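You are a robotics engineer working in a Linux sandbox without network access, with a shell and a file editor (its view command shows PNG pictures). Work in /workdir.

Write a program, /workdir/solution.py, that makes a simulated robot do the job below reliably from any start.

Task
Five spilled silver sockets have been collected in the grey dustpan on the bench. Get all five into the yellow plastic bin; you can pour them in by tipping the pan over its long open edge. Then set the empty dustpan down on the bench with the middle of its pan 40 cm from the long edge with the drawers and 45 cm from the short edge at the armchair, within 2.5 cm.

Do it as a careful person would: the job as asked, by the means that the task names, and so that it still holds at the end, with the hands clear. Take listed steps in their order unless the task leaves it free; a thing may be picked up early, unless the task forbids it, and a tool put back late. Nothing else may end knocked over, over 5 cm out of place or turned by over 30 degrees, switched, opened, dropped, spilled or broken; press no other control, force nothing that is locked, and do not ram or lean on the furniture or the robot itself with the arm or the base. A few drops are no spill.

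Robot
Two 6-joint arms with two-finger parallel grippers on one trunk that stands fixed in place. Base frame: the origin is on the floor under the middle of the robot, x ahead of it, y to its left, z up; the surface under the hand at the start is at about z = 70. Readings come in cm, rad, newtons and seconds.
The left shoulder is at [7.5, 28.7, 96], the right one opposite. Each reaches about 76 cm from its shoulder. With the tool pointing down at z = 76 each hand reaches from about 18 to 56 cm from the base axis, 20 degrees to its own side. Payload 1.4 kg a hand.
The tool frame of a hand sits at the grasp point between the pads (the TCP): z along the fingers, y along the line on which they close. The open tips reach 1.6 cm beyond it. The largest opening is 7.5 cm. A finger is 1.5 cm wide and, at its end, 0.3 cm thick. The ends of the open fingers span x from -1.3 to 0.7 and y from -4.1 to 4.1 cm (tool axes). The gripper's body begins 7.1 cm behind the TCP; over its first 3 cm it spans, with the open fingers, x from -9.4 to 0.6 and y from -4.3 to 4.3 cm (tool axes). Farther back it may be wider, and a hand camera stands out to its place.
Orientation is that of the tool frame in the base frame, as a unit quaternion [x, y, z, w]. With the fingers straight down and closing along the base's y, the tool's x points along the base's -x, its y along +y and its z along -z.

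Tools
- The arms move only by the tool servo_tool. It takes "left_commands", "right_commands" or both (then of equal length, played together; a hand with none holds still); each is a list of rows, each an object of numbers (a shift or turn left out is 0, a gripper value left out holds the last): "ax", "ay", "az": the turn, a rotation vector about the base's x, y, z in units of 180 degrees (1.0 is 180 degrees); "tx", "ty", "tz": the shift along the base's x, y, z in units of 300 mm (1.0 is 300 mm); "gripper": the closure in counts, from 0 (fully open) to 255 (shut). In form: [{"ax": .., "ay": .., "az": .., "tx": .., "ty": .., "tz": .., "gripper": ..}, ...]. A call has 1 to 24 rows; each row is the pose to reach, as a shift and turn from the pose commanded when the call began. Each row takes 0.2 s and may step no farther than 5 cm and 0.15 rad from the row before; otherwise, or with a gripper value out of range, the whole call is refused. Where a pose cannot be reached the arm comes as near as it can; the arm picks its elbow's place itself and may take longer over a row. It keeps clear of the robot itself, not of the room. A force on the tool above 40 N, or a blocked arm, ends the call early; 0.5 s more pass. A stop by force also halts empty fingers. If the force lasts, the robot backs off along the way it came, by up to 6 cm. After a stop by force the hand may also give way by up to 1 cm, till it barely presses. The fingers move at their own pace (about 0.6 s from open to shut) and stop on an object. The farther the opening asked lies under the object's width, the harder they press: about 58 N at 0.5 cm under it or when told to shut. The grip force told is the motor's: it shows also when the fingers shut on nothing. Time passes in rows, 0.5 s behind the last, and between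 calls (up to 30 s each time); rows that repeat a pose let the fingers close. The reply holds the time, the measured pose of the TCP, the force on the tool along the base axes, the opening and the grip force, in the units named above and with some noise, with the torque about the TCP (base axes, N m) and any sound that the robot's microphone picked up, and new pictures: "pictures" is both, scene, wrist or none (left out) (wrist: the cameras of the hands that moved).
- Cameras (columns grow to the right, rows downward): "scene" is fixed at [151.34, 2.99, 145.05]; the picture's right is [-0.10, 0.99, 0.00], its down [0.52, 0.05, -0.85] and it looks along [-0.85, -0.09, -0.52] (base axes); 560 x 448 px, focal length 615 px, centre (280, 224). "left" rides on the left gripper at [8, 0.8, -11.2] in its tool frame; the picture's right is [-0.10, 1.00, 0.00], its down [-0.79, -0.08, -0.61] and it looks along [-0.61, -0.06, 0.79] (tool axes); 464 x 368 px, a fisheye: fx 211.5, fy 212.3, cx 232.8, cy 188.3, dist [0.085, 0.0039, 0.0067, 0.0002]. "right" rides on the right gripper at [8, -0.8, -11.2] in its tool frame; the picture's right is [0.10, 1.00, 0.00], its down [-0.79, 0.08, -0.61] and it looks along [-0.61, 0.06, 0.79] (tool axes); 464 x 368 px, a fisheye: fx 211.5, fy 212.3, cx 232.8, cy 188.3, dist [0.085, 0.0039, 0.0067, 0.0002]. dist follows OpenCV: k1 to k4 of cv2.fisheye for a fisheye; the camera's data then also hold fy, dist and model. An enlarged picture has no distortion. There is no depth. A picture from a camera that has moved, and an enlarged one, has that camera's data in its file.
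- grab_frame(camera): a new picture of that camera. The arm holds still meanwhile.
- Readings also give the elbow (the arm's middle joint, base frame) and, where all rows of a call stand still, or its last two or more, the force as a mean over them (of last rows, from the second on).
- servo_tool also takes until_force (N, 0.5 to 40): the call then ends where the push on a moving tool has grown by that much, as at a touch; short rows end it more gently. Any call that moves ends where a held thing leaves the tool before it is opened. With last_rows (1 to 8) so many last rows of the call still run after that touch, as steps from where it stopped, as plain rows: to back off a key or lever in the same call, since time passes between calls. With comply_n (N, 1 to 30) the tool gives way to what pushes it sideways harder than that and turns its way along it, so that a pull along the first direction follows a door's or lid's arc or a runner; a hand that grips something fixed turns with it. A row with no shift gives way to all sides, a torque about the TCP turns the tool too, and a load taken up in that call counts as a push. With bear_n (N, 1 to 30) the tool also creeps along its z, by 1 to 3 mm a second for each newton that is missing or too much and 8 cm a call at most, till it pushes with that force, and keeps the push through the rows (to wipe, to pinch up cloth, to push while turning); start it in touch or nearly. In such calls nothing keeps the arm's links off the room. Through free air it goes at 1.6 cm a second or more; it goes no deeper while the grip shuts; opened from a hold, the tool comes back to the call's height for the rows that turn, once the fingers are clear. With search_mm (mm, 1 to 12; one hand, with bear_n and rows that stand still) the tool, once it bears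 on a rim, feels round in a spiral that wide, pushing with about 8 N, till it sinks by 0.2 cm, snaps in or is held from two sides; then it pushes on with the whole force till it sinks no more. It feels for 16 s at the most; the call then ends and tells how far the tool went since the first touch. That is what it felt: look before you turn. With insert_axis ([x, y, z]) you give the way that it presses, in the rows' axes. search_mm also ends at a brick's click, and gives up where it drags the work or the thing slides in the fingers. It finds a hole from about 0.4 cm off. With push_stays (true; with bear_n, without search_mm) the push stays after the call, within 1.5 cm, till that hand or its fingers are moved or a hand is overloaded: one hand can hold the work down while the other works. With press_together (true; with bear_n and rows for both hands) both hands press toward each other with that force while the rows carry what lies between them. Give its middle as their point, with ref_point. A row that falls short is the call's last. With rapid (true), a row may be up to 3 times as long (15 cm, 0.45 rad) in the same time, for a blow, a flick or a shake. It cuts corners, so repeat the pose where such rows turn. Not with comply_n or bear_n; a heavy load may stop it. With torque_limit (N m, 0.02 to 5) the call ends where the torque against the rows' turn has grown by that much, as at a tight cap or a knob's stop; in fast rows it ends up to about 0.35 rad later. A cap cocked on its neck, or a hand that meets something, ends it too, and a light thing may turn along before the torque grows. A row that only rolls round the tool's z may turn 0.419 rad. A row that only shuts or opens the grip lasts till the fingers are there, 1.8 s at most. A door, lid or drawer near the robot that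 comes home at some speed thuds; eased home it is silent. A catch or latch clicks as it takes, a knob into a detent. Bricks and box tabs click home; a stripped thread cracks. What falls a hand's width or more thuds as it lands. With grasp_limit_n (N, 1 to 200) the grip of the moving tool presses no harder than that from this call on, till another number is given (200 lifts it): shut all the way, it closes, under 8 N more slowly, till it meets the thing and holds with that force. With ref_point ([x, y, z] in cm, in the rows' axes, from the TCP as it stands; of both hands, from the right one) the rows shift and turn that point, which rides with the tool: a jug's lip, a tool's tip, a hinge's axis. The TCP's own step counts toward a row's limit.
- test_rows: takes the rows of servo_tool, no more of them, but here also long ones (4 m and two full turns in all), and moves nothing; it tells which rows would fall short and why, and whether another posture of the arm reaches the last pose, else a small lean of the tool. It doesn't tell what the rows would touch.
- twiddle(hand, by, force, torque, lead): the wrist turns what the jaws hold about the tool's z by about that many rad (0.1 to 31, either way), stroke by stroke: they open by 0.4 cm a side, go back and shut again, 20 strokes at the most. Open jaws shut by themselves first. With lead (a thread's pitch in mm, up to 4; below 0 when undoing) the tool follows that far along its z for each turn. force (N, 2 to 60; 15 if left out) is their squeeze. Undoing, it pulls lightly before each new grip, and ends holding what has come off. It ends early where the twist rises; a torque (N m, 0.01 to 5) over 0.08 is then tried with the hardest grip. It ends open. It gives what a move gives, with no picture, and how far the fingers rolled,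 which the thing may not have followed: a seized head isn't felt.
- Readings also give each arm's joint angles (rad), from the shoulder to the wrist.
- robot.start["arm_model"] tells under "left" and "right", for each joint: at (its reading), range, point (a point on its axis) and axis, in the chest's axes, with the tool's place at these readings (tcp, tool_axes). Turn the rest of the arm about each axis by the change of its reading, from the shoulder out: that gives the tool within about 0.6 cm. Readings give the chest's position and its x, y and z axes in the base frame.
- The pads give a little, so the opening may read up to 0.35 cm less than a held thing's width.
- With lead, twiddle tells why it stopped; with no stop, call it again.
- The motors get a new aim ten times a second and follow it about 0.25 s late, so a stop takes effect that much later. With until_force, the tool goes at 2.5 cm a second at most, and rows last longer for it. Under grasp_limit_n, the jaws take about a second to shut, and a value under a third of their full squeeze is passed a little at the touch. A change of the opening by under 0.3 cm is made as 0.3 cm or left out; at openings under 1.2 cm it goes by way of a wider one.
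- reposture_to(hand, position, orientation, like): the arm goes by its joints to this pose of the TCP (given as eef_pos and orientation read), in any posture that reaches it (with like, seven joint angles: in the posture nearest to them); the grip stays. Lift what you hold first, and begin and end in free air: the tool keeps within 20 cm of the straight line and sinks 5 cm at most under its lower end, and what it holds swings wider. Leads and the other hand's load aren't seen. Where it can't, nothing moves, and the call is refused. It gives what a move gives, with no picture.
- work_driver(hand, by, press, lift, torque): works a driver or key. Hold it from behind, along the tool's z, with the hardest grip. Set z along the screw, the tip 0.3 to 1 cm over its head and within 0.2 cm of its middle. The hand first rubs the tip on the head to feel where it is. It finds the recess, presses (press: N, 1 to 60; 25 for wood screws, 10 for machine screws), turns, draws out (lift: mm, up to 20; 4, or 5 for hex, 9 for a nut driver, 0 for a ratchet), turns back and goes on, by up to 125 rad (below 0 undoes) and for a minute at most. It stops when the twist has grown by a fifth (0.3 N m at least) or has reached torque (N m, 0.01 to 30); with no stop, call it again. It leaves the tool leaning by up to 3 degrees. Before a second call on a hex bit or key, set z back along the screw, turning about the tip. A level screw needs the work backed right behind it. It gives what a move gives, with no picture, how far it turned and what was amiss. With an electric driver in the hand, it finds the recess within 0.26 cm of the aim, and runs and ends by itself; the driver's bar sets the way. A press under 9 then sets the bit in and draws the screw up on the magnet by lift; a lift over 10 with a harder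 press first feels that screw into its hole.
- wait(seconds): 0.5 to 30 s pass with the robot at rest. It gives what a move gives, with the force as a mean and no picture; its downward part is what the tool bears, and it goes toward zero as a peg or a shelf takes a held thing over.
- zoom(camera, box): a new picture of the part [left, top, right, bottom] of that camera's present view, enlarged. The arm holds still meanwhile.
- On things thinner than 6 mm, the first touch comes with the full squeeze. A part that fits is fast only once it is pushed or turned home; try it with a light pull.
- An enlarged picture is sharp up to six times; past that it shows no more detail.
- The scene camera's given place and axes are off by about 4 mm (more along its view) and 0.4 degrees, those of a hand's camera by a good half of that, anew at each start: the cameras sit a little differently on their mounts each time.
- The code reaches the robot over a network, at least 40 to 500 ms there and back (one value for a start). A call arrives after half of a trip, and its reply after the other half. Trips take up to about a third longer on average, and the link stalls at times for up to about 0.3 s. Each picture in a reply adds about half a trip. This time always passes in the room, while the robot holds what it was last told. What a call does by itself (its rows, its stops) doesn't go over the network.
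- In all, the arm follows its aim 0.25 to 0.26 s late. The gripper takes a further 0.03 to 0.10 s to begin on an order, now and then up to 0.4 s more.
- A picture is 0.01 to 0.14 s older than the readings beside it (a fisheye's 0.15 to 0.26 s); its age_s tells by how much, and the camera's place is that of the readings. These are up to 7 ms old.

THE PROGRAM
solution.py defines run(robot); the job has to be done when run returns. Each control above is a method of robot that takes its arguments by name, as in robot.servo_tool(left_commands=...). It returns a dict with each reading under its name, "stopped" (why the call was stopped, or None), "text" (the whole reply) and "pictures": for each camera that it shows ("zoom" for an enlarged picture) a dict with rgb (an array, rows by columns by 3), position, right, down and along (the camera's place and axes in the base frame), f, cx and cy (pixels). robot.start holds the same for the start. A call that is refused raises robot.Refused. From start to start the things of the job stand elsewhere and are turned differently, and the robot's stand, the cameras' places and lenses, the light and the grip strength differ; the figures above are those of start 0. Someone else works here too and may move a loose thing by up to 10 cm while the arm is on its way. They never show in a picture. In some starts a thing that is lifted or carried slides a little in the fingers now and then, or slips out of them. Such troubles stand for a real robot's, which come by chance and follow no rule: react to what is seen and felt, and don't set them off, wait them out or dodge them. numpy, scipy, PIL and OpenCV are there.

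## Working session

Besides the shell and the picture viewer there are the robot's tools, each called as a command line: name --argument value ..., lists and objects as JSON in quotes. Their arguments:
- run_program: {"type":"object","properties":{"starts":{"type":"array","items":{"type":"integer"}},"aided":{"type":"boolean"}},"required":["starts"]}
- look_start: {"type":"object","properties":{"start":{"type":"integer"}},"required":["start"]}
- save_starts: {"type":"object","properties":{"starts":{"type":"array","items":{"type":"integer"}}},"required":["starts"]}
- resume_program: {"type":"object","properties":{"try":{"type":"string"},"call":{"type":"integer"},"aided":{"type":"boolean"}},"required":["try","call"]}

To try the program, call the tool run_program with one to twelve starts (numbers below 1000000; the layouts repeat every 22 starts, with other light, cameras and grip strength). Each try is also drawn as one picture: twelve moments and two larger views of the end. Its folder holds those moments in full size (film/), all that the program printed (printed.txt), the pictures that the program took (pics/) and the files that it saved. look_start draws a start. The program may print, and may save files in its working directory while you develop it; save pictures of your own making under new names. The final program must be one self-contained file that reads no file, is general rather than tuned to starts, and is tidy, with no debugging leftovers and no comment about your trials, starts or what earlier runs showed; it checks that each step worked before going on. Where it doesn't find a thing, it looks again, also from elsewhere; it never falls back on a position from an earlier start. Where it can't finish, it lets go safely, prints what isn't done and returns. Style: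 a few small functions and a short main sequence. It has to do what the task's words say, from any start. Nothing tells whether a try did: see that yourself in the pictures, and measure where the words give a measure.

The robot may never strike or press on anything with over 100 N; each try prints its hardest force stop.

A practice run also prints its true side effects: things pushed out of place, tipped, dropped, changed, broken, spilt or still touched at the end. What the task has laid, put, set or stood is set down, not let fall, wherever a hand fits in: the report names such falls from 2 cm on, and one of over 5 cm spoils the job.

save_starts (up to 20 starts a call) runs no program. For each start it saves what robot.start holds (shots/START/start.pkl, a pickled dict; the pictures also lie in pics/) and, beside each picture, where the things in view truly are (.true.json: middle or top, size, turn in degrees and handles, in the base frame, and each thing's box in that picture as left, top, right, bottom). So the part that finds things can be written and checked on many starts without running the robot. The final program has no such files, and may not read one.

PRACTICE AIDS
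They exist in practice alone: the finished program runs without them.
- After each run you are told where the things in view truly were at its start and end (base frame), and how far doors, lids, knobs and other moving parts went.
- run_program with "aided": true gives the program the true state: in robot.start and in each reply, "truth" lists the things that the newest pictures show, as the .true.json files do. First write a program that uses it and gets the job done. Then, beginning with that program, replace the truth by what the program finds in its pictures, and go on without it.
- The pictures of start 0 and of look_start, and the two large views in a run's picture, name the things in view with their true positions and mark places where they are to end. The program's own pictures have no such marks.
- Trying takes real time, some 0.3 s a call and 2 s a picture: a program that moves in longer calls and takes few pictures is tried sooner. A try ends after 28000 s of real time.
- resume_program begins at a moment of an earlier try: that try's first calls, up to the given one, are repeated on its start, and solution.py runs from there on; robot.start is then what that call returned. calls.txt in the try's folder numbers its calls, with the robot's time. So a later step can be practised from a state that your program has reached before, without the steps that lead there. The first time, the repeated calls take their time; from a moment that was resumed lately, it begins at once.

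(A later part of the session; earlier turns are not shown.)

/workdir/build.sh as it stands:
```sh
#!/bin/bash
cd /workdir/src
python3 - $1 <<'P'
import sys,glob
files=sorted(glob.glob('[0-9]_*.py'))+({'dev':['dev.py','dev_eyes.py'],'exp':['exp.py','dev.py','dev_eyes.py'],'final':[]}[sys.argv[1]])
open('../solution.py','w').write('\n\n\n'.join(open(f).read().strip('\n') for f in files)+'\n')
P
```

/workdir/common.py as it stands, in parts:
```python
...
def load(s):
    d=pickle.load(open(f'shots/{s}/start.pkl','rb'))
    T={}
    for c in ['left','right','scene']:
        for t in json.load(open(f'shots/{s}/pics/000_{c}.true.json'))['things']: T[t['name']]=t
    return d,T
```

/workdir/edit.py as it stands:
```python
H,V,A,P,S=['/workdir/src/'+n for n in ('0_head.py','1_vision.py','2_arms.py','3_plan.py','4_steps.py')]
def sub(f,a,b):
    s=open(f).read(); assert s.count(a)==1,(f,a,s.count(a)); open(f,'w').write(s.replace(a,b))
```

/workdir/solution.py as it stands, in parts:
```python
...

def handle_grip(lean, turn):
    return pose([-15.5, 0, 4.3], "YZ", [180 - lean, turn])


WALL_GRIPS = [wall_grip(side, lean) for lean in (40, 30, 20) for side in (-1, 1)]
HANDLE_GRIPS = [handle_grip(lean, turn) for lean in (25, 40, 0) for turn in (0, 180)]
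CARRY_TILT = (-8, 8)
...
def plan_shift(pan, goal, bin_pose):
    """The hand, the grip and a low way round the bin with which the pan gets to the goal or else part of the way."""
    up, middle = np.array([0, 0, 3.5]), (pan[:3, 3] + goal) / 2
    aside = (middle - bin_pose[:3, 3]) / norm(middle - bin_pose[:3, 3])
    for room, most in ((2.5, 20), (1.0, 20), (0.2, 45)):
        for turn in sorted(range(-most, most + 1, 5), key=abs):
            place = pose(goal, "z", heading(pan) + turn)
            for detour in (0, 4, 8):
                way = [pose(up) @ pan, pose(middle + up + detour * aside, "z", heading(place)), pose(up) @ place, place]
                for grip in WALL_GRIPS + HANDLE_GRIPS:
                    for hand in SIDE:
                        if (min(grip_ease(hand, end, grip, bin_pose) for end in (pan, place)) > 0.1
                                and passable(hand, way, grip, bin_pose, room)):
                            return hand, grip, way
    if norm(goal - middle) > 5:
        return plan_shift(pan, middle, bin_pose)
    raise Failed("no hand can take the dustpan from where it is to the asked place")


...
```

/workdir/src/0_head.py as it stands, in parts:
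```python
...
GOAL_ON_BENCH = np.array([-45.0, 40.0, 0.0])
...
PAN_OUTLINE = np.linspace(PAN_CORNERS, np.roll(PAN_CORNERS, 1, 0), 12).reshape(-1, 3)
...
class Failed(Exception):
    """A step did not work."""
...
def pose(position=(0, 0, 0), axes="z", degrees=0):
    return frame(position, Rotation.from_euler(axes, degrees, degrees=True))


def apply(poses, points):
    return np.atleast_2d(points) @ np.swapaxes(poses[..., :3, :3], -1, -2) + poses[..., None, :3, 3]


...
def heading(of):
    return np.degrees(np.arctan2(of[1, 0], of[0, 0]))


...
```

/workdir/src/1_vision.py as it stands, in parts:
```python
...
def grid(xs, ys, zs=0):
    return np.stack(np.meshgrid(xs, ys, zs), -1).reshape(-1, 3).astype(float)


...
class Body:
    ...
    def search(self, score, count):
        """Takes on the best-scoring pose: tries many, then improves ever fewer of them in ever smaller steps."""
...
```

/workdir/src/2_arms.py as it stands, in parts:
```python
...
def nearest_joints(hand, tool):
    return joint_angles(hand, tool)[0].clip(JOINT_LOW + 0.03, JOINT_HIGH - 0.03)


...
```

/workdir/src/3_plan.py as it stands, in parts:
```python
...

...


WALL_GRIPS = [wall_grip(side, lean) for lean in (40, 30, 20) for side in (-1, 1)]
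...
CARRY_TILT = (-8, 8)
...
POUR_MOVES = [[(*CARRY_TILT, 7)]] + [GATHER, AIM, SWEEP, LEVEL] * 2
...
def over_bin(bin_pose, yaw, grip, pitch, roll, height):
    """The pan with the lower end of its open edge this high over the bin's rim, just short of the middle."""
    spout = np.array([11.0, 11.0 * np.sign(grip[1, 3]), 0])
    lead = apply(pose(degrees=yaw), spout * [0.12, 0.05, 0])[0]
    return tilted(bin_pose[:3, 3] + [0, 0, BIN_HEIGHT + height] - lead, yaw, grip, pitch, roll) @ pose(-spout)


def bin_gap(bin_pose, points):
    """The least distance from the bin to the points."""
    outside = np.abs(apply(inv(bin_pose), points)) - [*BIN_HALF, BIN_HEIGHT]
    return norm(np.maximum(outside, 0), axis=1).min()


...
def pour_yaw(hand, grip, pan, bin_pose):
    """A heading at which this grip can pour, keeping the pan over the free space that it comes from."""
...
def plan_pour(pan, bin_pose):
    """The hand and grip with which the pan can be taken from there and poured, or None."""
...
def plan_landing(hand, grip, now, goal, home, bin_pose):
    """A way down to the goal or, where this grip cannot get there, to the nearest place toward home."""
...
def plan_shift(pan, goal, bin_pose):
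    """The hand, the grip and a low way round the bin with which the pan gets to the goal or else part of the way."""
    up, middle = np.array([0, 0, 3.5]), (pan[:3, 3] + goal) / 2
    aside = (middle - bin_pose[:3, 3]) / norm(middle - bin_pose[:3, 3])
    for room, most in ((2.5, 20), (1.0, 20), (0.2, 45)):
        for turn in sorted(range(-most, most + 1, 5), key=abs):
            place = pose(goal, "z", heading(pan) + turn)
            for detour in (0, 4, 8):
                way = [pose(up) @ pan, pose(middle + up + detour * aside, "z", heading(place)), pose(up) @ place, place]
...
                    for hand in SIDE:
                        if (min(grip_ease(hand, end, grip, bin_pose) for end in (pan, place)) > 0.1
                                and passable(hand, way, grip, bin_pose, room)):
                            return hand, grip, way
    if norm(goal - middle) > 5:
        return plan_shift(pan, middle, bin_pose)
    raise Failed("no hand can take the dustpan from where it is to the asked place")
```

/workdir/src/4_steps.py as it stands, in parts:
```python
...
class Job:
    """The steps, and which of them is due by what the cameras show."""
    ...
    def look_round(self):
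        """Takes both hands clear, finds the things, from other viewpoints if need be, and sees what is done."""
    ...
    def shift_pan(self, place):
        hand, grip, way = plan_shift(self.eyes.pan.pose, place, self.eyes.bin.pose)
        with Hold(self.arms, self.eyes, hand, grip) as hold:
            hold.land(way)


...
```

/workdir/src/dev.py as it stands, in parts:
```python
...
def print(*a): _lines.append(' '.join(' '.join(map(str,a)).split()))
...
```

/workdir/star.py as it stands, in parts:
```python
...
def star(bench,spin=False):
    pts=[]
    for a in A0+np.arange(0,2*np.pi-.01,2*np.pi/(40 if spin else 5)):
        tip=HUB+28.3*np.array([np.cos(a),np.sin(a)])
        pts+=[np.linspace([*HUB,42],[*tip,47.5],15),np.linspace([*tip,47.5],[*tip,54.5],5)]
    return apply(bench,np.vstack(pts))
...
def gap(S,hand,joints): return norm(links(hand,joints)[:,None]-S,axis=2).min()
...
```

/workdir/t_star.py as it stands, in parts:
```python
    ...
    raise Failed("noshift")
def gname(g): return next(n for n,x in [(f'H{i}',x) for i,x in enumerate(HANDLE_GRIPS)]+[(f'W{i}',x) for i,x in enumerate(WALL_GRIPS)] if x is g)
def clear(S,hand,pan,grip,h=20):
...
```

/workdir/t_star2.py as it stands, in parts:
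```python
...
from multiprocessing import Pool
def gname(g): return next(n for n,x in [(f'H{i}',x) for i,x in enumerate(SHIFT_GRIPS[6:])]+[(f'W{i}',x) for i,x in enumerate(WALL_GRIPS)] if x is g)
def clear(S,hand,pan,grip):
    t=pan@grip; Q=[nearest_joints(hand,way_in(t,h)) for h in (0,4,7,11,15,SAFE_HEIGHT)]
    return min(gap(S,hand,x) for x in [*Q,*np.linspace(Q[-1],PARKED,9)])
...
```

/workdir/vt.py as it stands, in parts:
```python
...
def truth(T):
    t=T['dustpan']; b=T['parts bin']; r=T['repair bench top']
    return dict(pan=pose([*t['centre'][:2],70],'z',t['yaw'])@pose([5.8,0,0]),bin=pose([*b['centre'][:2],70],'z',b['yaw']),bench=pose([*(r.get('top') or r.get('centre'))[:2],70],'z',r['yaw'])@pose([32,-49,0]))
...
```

```bash
cd /workdir && grep -B6 -A5 "Trouble" runs/030_start121/log.txt | cut -c1-170; grep -B2 -A3 NOTSEEN runs/030_start123/log.txt | cut -c1-190
rm -rf src_bak6 && cp -r src src_bak6 && python3 - <<'P'
from edit import *
sub(P,'''def handle_grip(lean, turn):
    return pose([-15.5, 0, 4.3], "YZ", [180 - lean, turn])
''','''def lengthwise_grips(*places):
    """The tool in the pan's frame, pinching the handle or a side wall at these places."""
    return [pose(place, "YZ", [180 - lean, turn]) for place in places for lean in (25, 40, 0) for turn in (0, 180)]
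''')
sub(P,"HANDLE_GRIPS = [handle_grip(lean, turn) for lean in (25, 40, 0) for turn in (0, 180)]","SHIFT_GRIPS = WALL_GRIPS + lengthwise_grips([-15.5, 0, 4.3], [-4, -12.1, 2.5], [-4, 12.1, 2.5])")
sub(P,"for grip in WALL_GRIPS + HANDLE_GRIPS:","for grip in SHIFT_GRIPS:")
s=open('t_star2.py').read().replace("enumerate(HANDLE_GRIPS)","enumerate(SHIFT_GRIPS[6:])"); open('t_star2.py','w').write(s)
P
cat > t_star3.py <<'P'
exec(open('/workdir/t_star2.py').read().split("def case")[0])
from collections import Counter
def case(it):
    rng=np.random.default_rng(it)
    s=it%22; d,T=load(s); G=truth(T); pan,B,bench=G['pan'],G['bin'],G['bench']; goal=apply(bench,GOAL_ON_BENCH)[0]; S=star(bench); which='none'
    if it>=22:
        a=rng.uniform(0,6.28); r=rng.uniform(4,10) if it>=66 else .5; D=pose([r*np.cos(a),r*np.sin(a),0]); which=rng.choice(['pan','bin']); turn=pose(degrees=rng.uniform(-15,15)*(1 if it>=66 else .1))
        if which=='pan': pan=D@pan@turn
        else: B=D@B@turn
        if bin_gap(B,apply(pan,PAN_OUTLINE))<1 or apply(inv(bench)@pan,PAN_OUTLINE)[:,1].min()<0 or apply(inv(bench)@B,grid([-7,7],[-11,11]))[:,1].min()<0: return None
    out=[]; gaps=[]; p0=pan; poured=False
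    def sh(pan,to):
        h,g,w=plan_shift(pan,to,B)
        gaps.extend([clear(S,h,pan,g),clear(S,h,w[-1],g)]); out.append(f'| {h[0]}{gname(g)} {heading(w[-1]):.0f}'); return w[-1]
    try:
        for _ in range(7):
            if poured and norm(pan[:3,3]-goal)<1: break
            if poured: pan=sh(pan,goal)
            elif plan:=plan_pour(pan,B):
                hand,grip=plan; yaw=pour_yaw(hand,grip,pan,B); gaps.append(clear(S,hand,pan,grip)); poured=True
                gaps+=[gap(S,hand,nearest_joints(hand,over_bin(B,yaw,grip,*st)@grip)) for st in np.vstack(POUR_MOVES)]
                with suppress(Failed): pan=plan_landing(hand,grip,over_bin(B,yaw,grip,0,0,7),goal,pan,B)[-1]
                out.append(f'| pour {hand[0]}{gname(grip)} {heading(pan):.0f}')
            else: pan=sh(pan,(p0[:3,3]+pan[:3,3]+goal)/3)
        else: raise Failed('steps')
    except Failed as e: out.append('FAIL '+str(e)[:7])
    return it,s,min(gaps or [99]),f'{which} pan {p0[:2,3].round()} bin {B[:2,3].round()} '+' '.join(out)
if __name__=='__main__':
    R=[r for r in Pool().map(case,range(int(sys.argv[1]))) if r]
    print(len(R),'fail',sum('FAIL' in r[3] for r in R),'gap<7',sum(r[2]<7 for r in R),'gap<10',sum(r[2]<10 for r in R),'gap<13',sum(r[2]<13 for r in R))
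    import re
    for r in R:
        if r[2]<10 or 'FAIL' in r[3] or re.search(r'H([6-9]|1\d)',r[3]): print(r[0],r[1],round(r[2]),r[3])
P
time python3 t_star2.py 330; time python3 t_star3.py 500
```

```text
#49 right 15 t 67.7 [ 50.3 -3.3 102.6] F [-5 -1 -2] open 0.28
L14 ok pan [59.7 -0.5 96.4][-24.4 42.7 31.5] bin [ 60.3 -13.6] -40 [[71, 46], [59, 57]] ERR [-0.2 -0. 0.1 0.4 -0.7 -1.1] [-0.4 -0.2]
#52 right 22 t 73.4 [42.6 0.9 92.6] F [-4 -2 -3] open 0.28
L15 ok pan [54. 1.4 90.4][-26.3 -0.8 -1.5] bin [ 60.3 -13.6] -40 [[87, 48], [68, 36]] ERR [-0.2 -0.1 0.1 -0.5 -0.1 -0.3] [-0.4 -0.2]
#55 right 7 t 76.3 [37.5 8.5 89.8] F [ 0 0 -1] open 0.0 heard: thud stopped in row 7 (right hand): the held thing left the tool; the commanded pose is now the measured on
#56 right 3 t 78.0 [37.5 8.4 89.7] F [-1 -2 0] open 4.53
Trouble: stopped in row 7 (right hand): the held thing left the tool; the commanded pose is now the measured one
#57 right 4 t 79.4 [37.5 8.4 89.7] F [-1 1 -1] open 4.53
#58 right 15 t 83.0 [ 20.7 -26.1 110.1] F [ 0 1 -2] open 7.5
L16 ok pan [48.1 6.3 70. ][-38. 0. 0.] bin [ 60.3 -13.5] -40 [[74, 86, 80], [67, 58, 75]] ERR [-0.4 -0.1 0. 0. 0. 0. ] [-0.4 -0.1]
L99 spots 0.09 [0.18 0.13 0.11]
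#65 left 14 t 88.7 [35.6 7.3 92.4] F [-2 5 -1] open 4.5
#1 right 7 t 2.0 [ 20.9 -26.2 110.5] F [1 2 2] open 7.49
#2 left 7 t 3.9 [ 21. 26.3 110.3] F [ 1 -2 2] open 7.49
watch NOTSEEN pan [48.8 -1.2 70. ][-44.9 0. 0. ] bin [ 66.7 -29.9] 128 [[83, 84, 80], [59, 54, 71]] ERR [0.7 0.2 0. 0. 0. 0.1] [0.6 0.1] goal [76.6 6.3] corner [3, 0, 0]
#6 right 12 t 11.1 [ 39.9 -43.8 108.4] F [-4 2 -4] open 7.49
L1 ok pan [49. -1.2 70. ][-44.9 0. 0. ] bin [ 67. -29.9] 126 [[83, 85, 79], [58, 60, 56]] ERR [0.9 0.2 0. 0. 0. 0.1] [0.9 0.1] goal [71.9 7.3] corner [2, 9, 15]
#10 right 19 t 19.9 [37.3 0.6 92.2] F [2 1 0] open 4.49
271 fail 5 gap<7 0 gap<10 0 gap<13 0
41 19 [ 8. -2.] at [78.  3.] -90 FAIL
85 19 [7. 2.] at [77.  7.] -90 FAIL
173 19 [6. 3.] at [76.  8.] -90 FAIL
217 19 [ 5. -6.] at [75. -1.] -90 FAIL
239 19 [5. 1.] at [75.  6.] -90 FAIL
213 fail 4 gap<7 0 gap<10 0 gap<13 0
78 12 18 pan pan [33. 10.] bin [ 58. -24.] | lH12 -35 | pour rW0 -35
90 2 17 pan pan [35. 11.] bin [ 59. -19.] | lH12 -47 | pour rW0 -32
177 1 20 pan pan [35.  6.] bin [ 62. -23.] | lH12 -44 | pour rW0 -34
221 1 19 pan pan [36.  7.] bin [ 62. -23.] | lH12 -40 | pour rW0 -35
222 2 17 pan pan [35. 11.] bin [ 59. -19.] | lH12 -34 | pour rW0 -34
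238 18 23 pan pan [37.  7.] bin [ 60. -25.] | rH11 -42 | pour rW0 -42 | lW0 -42
355 3 44 bin pan [45.  2.] bin [ 60. -13.] | pour rW0 -45 FAIL no hand
397 1 18 pan pan [33.  9.] bin [ 62. -23.] | lH12 -51 | pour rW0 -31
407 11 44 bin pan [48.  6.] bin [64. -9.] | pour rW0 -40 FAIL no hand
421 3 44 bin pan [45.  2.] bin [ 60. -16.] | pour rW0 -30 FAIL no hand
431 13 21 bin pan [48. -1.] bin [ 75. -27.] | lW0 -45 | lW0 -45 | lW0 -45 | lW0 -45 | lW0 -45 | lW0 -45 | lW0 -45 FAIL steps
456 16 19 pan pan [34.  7.] bin [ 58. -19.] | lH12 -37 | pour rW0 -32
real	0m41.460s
user	1m16.184s
sys	0m0.338s

real	0m44.483s
user	1m15.130s
sys	0m0.347s
```

```bash
cd /workdir && ls -d runs/*/ | wc -l; grep -H "^#.*left the tool" runs/*/log.txt | sed 's/stopped in row/row/; s/the held thing.*//' | cut -c6-150; grep -H "slipped\|left the tool" runs/*/printed.txt | cut -c1-120; grep -H "slipped" runs/*/log.txt | cut -c1-100; cat src/exp_drop.txt
```

```text
132
010_start19/log.txt:#18 left 11 t 20.5 [46.5 24.8 89.5] F [0 0 0] open 0.0 heard: thud row 10 (left hand): 
013_start58/log.txt:#24 right 16 t 47.5 [37. 9.1 82. ] F [ 0 -2 -2] open 0.0 row 5 (right hand): 
016_start71/log.txt:#84 left 3 t 103.2 [56.5 20.3 78.5] F [ 3 -1 -2] open 0.0 row 3 (left hand): 
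016_start76/log.txt:#84 left 3 t 123.4 [57.2 20.1 80. ] F [-2 0 0] open 0.0 row 3 (left hand): 
022_start69/log.txt:#25 right 16 t 32.9 [35.2 8. 84. ] F [ 0 -1 0] open 0.0 row 6 (right hand): 
029_start25321/log.txt:#96 left 5 t 123.1 [55.5 15.6 77.6] F [ 0 -1 0] open 0.0 row 5 (left hand): 
030_start121/log.txt:#55 right 7 t 76.3 [37.5 8.5 89.8] F [ 0 0 -1] open 0.0 heard: thud row 7 (right hand): 
_pour=Hold.pour
_dropped=[]
def _drop_pour(s):
    if _dropped: return _pour(s)
    h=[7,7,9,12][int(abs(s.arms.robot.start['left_eef_pos'][1])*100)%4]; _dropped.append(h)
    for height in (5,h): s.carry(s.raised(height),pace=0.2)
    s.arms.grip(s.hand,4.5); raise Failed(f'forced drop from {h}')
Hold.pour=_drop_pour
```

View /workdir/runs/030_start121/film.png

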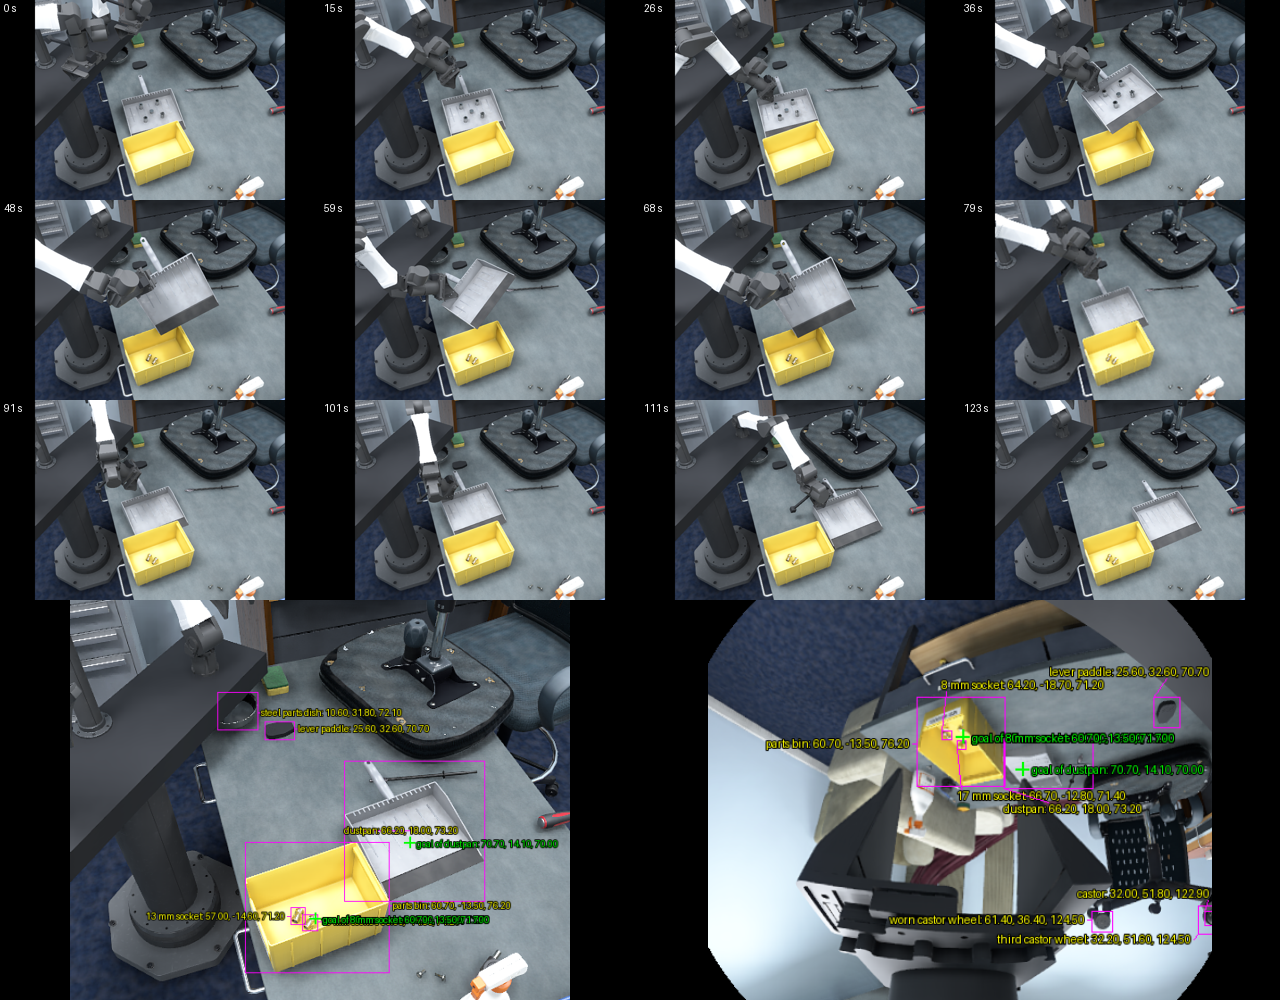

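```bash
cd /workdir && cat > src/exp.py <<'P'
_run0=run
def main(robot):
    job=Job(robot); job.look_round()
    job.shift_pan(job.eyes.pan.pose[:3,3]+[-6.5,3,0]); job.look_round()
    robot.start=job.arms.readings
    _run0(robot)
P
cp src/exp.py src/exp_trunk.txt; ./build.sh exp
```

```text
(no output)
```

run_program --starts '[133,134,144]' --aided true

```text
start 133: the program ran to its end; ended at 178 s after 145 calls; force stops 0; side effects: none; picture: runs/031_start133/film.png
truly, at the start (base frame, cm): 19 mm socket middle [39.6, 7.1, 71.8], turned -45.0 degrees; parts bin middle [62.0, -23.2, 76.2], turned -124.0 degrees; 17 mm socket middle [45.2, 7.1, 71.8], turned -45.0 degrees; 13 mm socket middle [39.6, 12.8, 71.7], turned -45.0 degrees; 10 mm socket middle [39.6, 1.4, 71.8], turned -45.0 degrees; 8 mm socket middle [33.9, 7.1, 71.7], turned -45.0 degrees; dustpan middle [36.9, 9.8, 73.2], turned -45.0 degrees; repair bench top top [79.2, 11.3, 70.0], turned -45.0 degrees; lever paddle middle [18.5, 32.6, 70.7], turned -45.0 degrees; worn castor middle [54.1, 36.6, 122.9], turned -45.0 degrees; worn castor wheel middle [54.3, 36.4, 124.5], turned to -0.0 degrees (shut 0.0, open 360.0); steel parts dish middle [3.5, 31.8, 72.1], turned -45.0 degrees; tool drawer middle [17.9, 27.0, 59.1], slid to 0.0 (shut 0.0, open 33.0)
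truly, at the end (base frame, cm): parts bin middle [62.2, -23.4, 76.2], turned -124.0 degrees; 10 mm socket middle [64.4, -31.3, 71.2], turned -87.0 degrees; dustpan middle [58.7, 16.6, 73.2], turned -30.0 degrees; repair bench top top [79.2, 11.3, 70.0], turned -45.0 degrees; worn castor middle [54.1, 36.6, 122.9], turned -45.0 degrees; worn castor wheel middle [54.3, 36.4, 124.5], turned to -0.0 degrees (shut 0.0, open 360.0); lever paddle middle [18.5, 32.6, 70.7], turned -45.0 degrees; steel parts dish middle [3.5, 31.8, 72.1], turned -45.0 degrees
truly, parts that move: worn castor wheel turns from 0 (shut) to 360 (open) degrees: -0 at the start, -0 to -0 on the way, -0 at the end; tool drawer slides from 0 (shut) to 330 (open) mm: 0 at the start, 0 to 0 on the way, 0 at the end; parts drawer slides from 0 (shut) to 330 (open) mm: 0 at the start, 0 to 0 on the way, 0 at the end; third castor wheel turns from 0 (shut) to 360 (open) degrees: -0 at the start, -0 to -0 on the way, -0 at the end; gas lift socket turns from 0 (shut) to 12 (open) degrees: -0 at the start, -0 to -0 on the way, -0 at the end; spray bottle trigger turns from 0 (shut) to 20 (open) degrees: -0 at the start, -0 to -0 on the way, -0 at the end

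start 134: the program ran to its end; ended at 204 s after 134 calls; force stops 0; side effects: none; picture: runs/031_start134/film.png
truly, at the start (base frame, cm): 19 mm socket middle [39.6, 7.1, 71.8], turned -45.0 degrees; parts bin middle [59.0, -19.2, 76.2], turned -28.0 degrees; 17 mm socket middle [45.2, 7.1, 71.8], turned -45.0 degrees; 13 mm socket middle [39.6, 12.7, 71.7], turned -45.0 degrees; 10 mm socket middle [39.6, 1.4, 71.8], turned -45.0 degrees; 8 mm socket middle [33.9, 7.1, 71.7], turned -45.0 degrees; dustpan middle [36.9, 9.7, 73.2], turned -45.0 degrees; repair bench top top [79.2, 11.3, 70.0], turned -45.0 degrees; lever paddle middle [18.5, 32.6, 70.7], turned -45.0 degrees; worn castor middle [54.1, 36.6, 122.9], turned -45.0 degrees; worn castor wheel middle [54.3, 36.4, 124.5], turned to -0.0 degrees (shut 0.0, open 360.0); castor middle [24.9, 51.8, 122.9], turned -45.0 degrees; third castor wheel middle [25.1, 51.6, 124.5], turned to -0.0 degrees (shut 0.0, open 360.0); steel parts dish middle [3.5, 31.8, 72.1], turned -45.0 degrees; tool drawer middle [17.9, 26.9, 59.1], slid to 0.0 (shut 0.0, open 33.0)
truly, at the end (base frame, cm): parts bin middle [59.2, -19.2, 76.2], turned -27.0 degrees; 17 mm socket middle [52.8, -22.5, 71.8], turned 58.0 degrees; 8 mm socket middle [58.4, -11.6, 71.2], turned -123.0 degrees; dustpan middle [59.0, 16.6, 73.2], turned -26.0 degrees; repair bench top top [79.2, 11.3, 70.0], turned -45.0 degrees; castor middle [24.9, 51.8, 122.9], turned -45.0 degrees; third castor wheel middle [25.1, 51.6, 124.5], turned to -0.0 degrees (shut 0.0, open 360.0); worn castor middle [54.1, 36.6, 122.9], turned -45.0 degrees; worn castor wheel middle [54.3, 36.4, 124.5], turned to -0.0 degrees (shut 0.0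, open 360.0); lever paddle middle [18.5, 32.6, 70.7], turned -45.0 degrees; steel parts dish middle [3.5, 31.8, 72.1], turned -45.0 degrees
truly, parts that move: worn castor wheel turns from 0 (shut) to 360 (open) degrees: -0 at the start, -0 to -0 on the way, -0 at the end; third castor wheel turns from 0 (shut) to 360 (open) degrees: -0 at the start, -0 to -0 on the way, -0 at the end; tool drawer slides from 0 (shut) to 330 (open) mm: 0 at the start, 0 to 0 on the way, 0 at the end; parts drawer slides from 0 (shut) to 330 (open) mm: 0 at the start, 0 to 0 on the way, 0 at the end; spray bottle trigger turns from 0 (shut) to 20 (open) degrees: -0 at the start, -0 to -0 on the way, -0 at the end

start 144: the program ran to its end; ended at 204 s after 140 calls; force stops 0; side effects: none; picture: runs/031_start144/film.png
truly, at the start (base frame, cm): 19 mm socket middle [39.6, 7.1, 71.8], turned -45.0 degrees; parts bin middle [57.9, -24.1, 76.2], turned 49.0 degrees; 17 mm socket middle [45.2, 7.1, 71.8], turned -45.0 degrees; 13 mm socket middle [39.6, 12.7, 71.7], turned -45.0 degrees; 10 mm socket middle [39.6, 1.4, 71.8], turned -45.0 degrees; 8 mm socket middle [33.9, 7.1, 71.7], turned -45.0 degrees; dustpan middle [36.9, 9.7, 73.2], turned -45.0 degrees; repair bench top top [79.2, 11.3, 70.0], turned -45.0 degrees; lever paddle middle [18.5, 32.6, 70.7], turned -45.0 degrees; worn castor middle [54.1, 36.6, 122.9], turned -45.0 degrees; worn castor wheel middle [54.3, 36.4, 124.5], turned to -0.0 degrees (shut 0.0, open 360.0); steel parts dish middle [3.5, 31.8, 72.1], turned -45.0 degrees
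truly, at the end (base frame, cm): 19 mm socket middle [59.9, -32.1, 71.5], turned -14.0 degrees; parts bin middle [58.0, -24.2, 76.2], turned 49.0 degrees; 10 mm socket middle [64.0, -28.9, 71.2], turned 27.0 degrees; 8 mm socket middle [68.5, -26.5, 71.2], turned 87.0 degrees; dustpan middle [58.1, 17.9, 73.2], turned -32.0 degrees; repair bench top top [79.2, 11.3, 70.0], turned -45.0 degrees; third castor wheel middle [25.1, 51.6, 124.5], turned to -0.0 degrees (shut 0.0, open 360.0); worn castor middle [54.1, 36.6, 122.9], turned -45.0 degrees; worn castor wheel middle [54.3, 36.4, 124.5], turned to -0.0 degrees (shut 0.0, open 360.0); lever paddle middle [18.5, 32.6, 70.7], turned -45.0 degrees; steel parts dish middle [3.5, 31.8, 72.1], turned -45.0 degrees
truly, parts that move: worn castor wheel turns from 0 (shut) to 360 (open) degrees: -0 at the start, -0 to -0 on the way, -0 at the end; tool drawer slides from 0 (shut) to 330 (open) mm: 0 at the start, 0 to 0 on the way, 0 at the end; parts drawer slides from 0 (shut) to 330 (open) mm: 0 at the start, 0 to 0 on the way, 0 at the end; third castor wheel turns from 0 (shut) to 360 (open) degrees: -0 at the start, -0 to -0 on the way, -0 at the end; spray bottle trigger turns from 0 (shut) to 20 (open) degrees: -0 at the start, -0 to -0 on the way, -0 at the end
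```

```bash
cd /workdir && python3 summ.py 031 && head -62 runs/031_start134/log.txt | grep -v toolerr | sed 's/bin.*ERR/ERR/' | cut -c1-110
```

```text
031_start133 maxerr 0.4cm 3deg goalerr [ 0.4 -0.2] inbin 5 F 8 spots 0.09 [0.25 0.17 0.13] grasps 3 thuds 4 notseen 1 reach 0 tool [-0.3 -0.2 0.5 0.7 -1.5 -1. ]
031_start134 maxerr 0.4cm 3deg goalerr [0.5 0.4] inbin 5 F 13 spots 0.09 [0.36 0.15 0.12] grasps 3 thuds 4 notseen 0 reach 0 tool [-0.2 0.3 0.5 -0.2 0.9 2.7]
     Trouble: stopped in row 4 (left hand): the held thing left the tool; the commanded pose is now the measured one
031_start144 maxerr 0.7cm 2deg goalerr [-0.9  0.1] inbin 5 F 18 spots 0.1 [0.21 0.1 0.14] grasps 3 thuds 4 notseen 0 reach 0 tool [-0.2 0.4 0.3 0.6 0.8 -1.2]
#1 left 7 t 2.1 [ 20.7 26. 110.4] F [ 0 -1 2] open 7.49
#2 right 7 t 4.3 [ 20.7 -26.2 110.4] F [-1 2 1] open 7.49
watch ok pan [41.1 5.9 70. ][-45.4 0. 0. ] ERR [ 0.1 0.3 0. 0. 0. -0.4] [0.3 0.2] goal [64.3 13.9] corner [8, 
#6 left 13 t 13.3 [44.6 17.6 92.5] F [-4 1 0] open 4.51
#7 left 8 t 15.7 [45.6 17.2 83.9] F [0 0 2] open 4.51
L1 ok pan [41.2 5.9 70. ][-45.2 0. 0. ] ERR [ 0.2 0.3 0. 0. 0. -0.2] [0.3 0.2]
#11 left 7 t 20.3 [46.8 17. 77.7] F [-2 1 1] open 4.51
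L2 ok pan [41.1 5.9 70. ][-45.4 0. 0. ] ERR [ 0.1 0.3 0. 0. 0. -0.4] [0.2 0.1]
#15 left 6 t 24.7 [47.5 16.9 72.2] F [-1 -2 1] open 4.51
L3 ok pan [41.2 5.9 70. ][-45.5 0. 0. ] ERR [ 0.2 0.3 0. 0. 0. -0.5] [0.3 0.1]
#18 left 3 t 27.7 [47.4 16.9 72.2] F [-2 0 2] open 0.28
#19 left 4 t 29.4 [46.7 17.7 73.7] F [ 3 -1 -6] open 0.28
L4 ok pan [40.5 7.2 71. ][-46.1 3.6 1.3] ERR [ 0.2 0.3 0.1 0.8 0.4 -0.2] [0.3 0.2]
#22 left 3 t 32.1 [43.9 18.5 75.8] F [ 4 -2 -5] open 0.28
L5 ok pan [37.8 7.8 73.4][-45.4 0.8 1.2] ERR [ 0.2 0.3 0.1 1.7 -1. -0.2] [0.3 0.2]
#25 left 3 t 34.9 [40.9 19.7 75.9] F [ 3 -2 -6] open 0.28
L6 ok pan [34.9 9. 73.8][-44.8 0.1 0. ] ERR [ 0.1 0.2 0.2 0.2 0.6 -0. ] [0.3 0.2]
#28 left 5 t 38.2 [41.1 19.6 73.8] F [ 0 0 -2] open 0.28
L7 ok pan [35.1 8.8 71.8][-45. -1.3 0.4] ERR [ 0.3 0.2 0.1 1. -0.3 0.2] [0.3 0.2]
#31 left 5 t 41.4 [40.9 19.8 72.1] F [-5 2 6] open 0.28
#32 left 3 t 43.0 [41.2 19.6 72. ] F [-2 2 4] open 4.44
#33 left 11 t 46.0 [41.4 19.6 89.2] F [ 0 0 -2] open 4.44
#34 left 13 t 49.4 [ 21.1 26. 109.9] F [ 0 1 -2] open 7.46
L8 ok pan [34.7 9.4 70. ][-45.8 0. 0. ] ERR [0.1 0.3 0. 0. 0. 0.2] [0.3 0.2]
L9 ok pan [34.8 9.5 70. ][-45.9 0. 0. ] ERR [0.3 0.5 0. 0. 0. 0.1] [0.3 0.4] goal [64.3 14.2] corner [8, 0, 11
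#41 left 13 t 61.4 [40.7 20.9 93.3] F [ 0 -1 1] open 4.44
#42 left 8 t 63.8 [40.8 20.8 83.4] F [ 0 -1 2] open 4.44
L10 ok pan [34.8 9.5 70. ][-46.4 0. 0. ] ERR [ 0.3 0.5 0. 0. 0. -0.4] [0.4 0.4]
#46 left 6 t 68.4 [41.2 20.4 77.6] F [0 1 2] open 4.44
L11 ok pan [34.8 9.5 70. ][-46.2 0. 0. ] ERR [ 0.3 0.5 0. 0. 0. -0.2] [0.4 0.4]
#50 left 6 t 72.8 [40.8 20.4 72. ] F [-2 1 2] open 4.44
L12 ok pan [34.7 9.5 70. ][-45.6 0. 0. ] ERR [0.2 0.4 0. 0. 0. 0.4] [0.4 0.4]
#53 left 3 t 76.0 [40.9 20.2 72. ] F [0 1 4] open 0.28
#54 left 3 t 77.5 [40. 21.2 74.1] F [ 0 0 -6] open 0.28
L13 ok pan [34.2 10.6 71.5][-45.7 4.1 1.4] ERR [0.3 0.4 0. 0.6 0.5 0.2] [0.4 0.4]
#57 left 5 t 80.7 [45.7 21.1 76.1] F [-4 0 -3] open 0.28
L14 ok pan [39.9 10.4 73.7][-46.3 -0.1 1.3] ERR [ 0.4 0.6 0. 2.2 -1.8 -0.5] [0.4 0.4]
#60 left 4 t 84.0 [50.7 20.9 76.4] F [0 0 0] open 0.0 stopped in row 4 (left hand): the held thing left the to
#61 left 3 t 85.8 [50.7 20.9 76.4] F [0 0 0] open 4.44
Trouble: stopped in row 4 (left hand): the held thing left the tool; the commanded pose is now the measured on
#62 left 10 t 88.6 [45.2 21. 89.8] F [5 0 0] open 4.44
#63 left 13 t 92.0 [ 20.7 26.3 109.8] F [0 3 0] open 7.46
L15 ok pan [41.6 10.6 70. ][-44.9 0. 0. ] ERR [0.2 0.4 0. 0. 0. 0.1] [0.4 0.4]
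#67 right 18 t 99.1 [33.2 16.2 92.8] F [1 1 1] open 4.51
#68 right 8 t 101.5 [33.6 17.1 84.1] F [1 0 3] open 4.51
L16 ok pan [41.7 10.5 70. ][-45.5 0. 0. ] ERR [ 0.3 0.3 0. 0. 0. -0.5] [0.3 0.4]
#72 right 7 t 106.2 [31.3 15.7 78. ] F [1 0 2] open 4.51
L17 ok pan [41.7 10.6 70. ][-45.2 0. 0. ] ERR [ 0.3 0.4 0. 0. 0. -0.2] [0.4 0.3]
#76 right 6 t 110.8 [29.8 14.3 72.7] F [0 0 3] open 4.51
L18 ok pan [41.7 10.6 70. ][-45.1 0. 0. ] ERR [ 0.3 0.4 0. 0. 0. -0.1] [0.4 0.4]
#79 right 3 t 114.0 [29.7 14.4 72.7] F [2 1 2] open 0.28
#80 right 8 t 116.5 [29.7 14.5 73. ] F [ 0 -1 -2] open 0.28
L19 ok pan [41.4 11.3 71.5][-44.1 -6.2 2.3] ERR [ 0.3 0.4 -0.1 0.7 -0.3 -0.1] [0.4 0.4]
#83 right 7 t 120.1 [31.9 16.2 75.2] F [ 0 0 -7] open 0.28
L20 ok pan [43.4 13.2 74.5][-43.4 -8.9 5.2] ERR [ 0.3 0.3 0. -0. 0.3 -0.4] [0.4 0.4]
#86 right 17 t 125.7 [34.4 18.3 90. ] F [ 0 1 -7] open 0.28
```

```bash
cd /workdir && ./build.sh final && cp solution.py sol_v2.py && rm -rf src_bak7 && cp -r src src_bak7 && python3 - <<'P'
import re,collections,ast
s=open('/workdir/solution.py').read(); t=ast.parse(s)
c=collections.Counter(re.findall(r'\w+',s))
names={n.name for n in ast.walk(t) if isinstance(n,(ast.FunctionDef,ast.ClassDef))}|{n.id for n in ast.walk(t) if isinstance(n,ast.Name) and isinstance(n.ctx,ast.Store)}
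print('used once:',[n for n in names if c[n]<2]); print(len(s.split('\n')),'lines; longest',max(map(len,s.split('\n'))))
print([w for w in ('truth','open(','pickle','HANDLE_GRIPS') if w in s]); print([44000+1101*k for k in range(22)])
P
```

```text
used once: ['__exit__', '__enter__']
758 lines; longest 124
[]
[44000, 45101, 46202, 47303, 48404, 49505, 50606, 51707, 52808, 53909, 55010, 56111, 57212, 58313, 59414, 60515, 61616, 62717, 63818, 64919, 66020, 67121]
```

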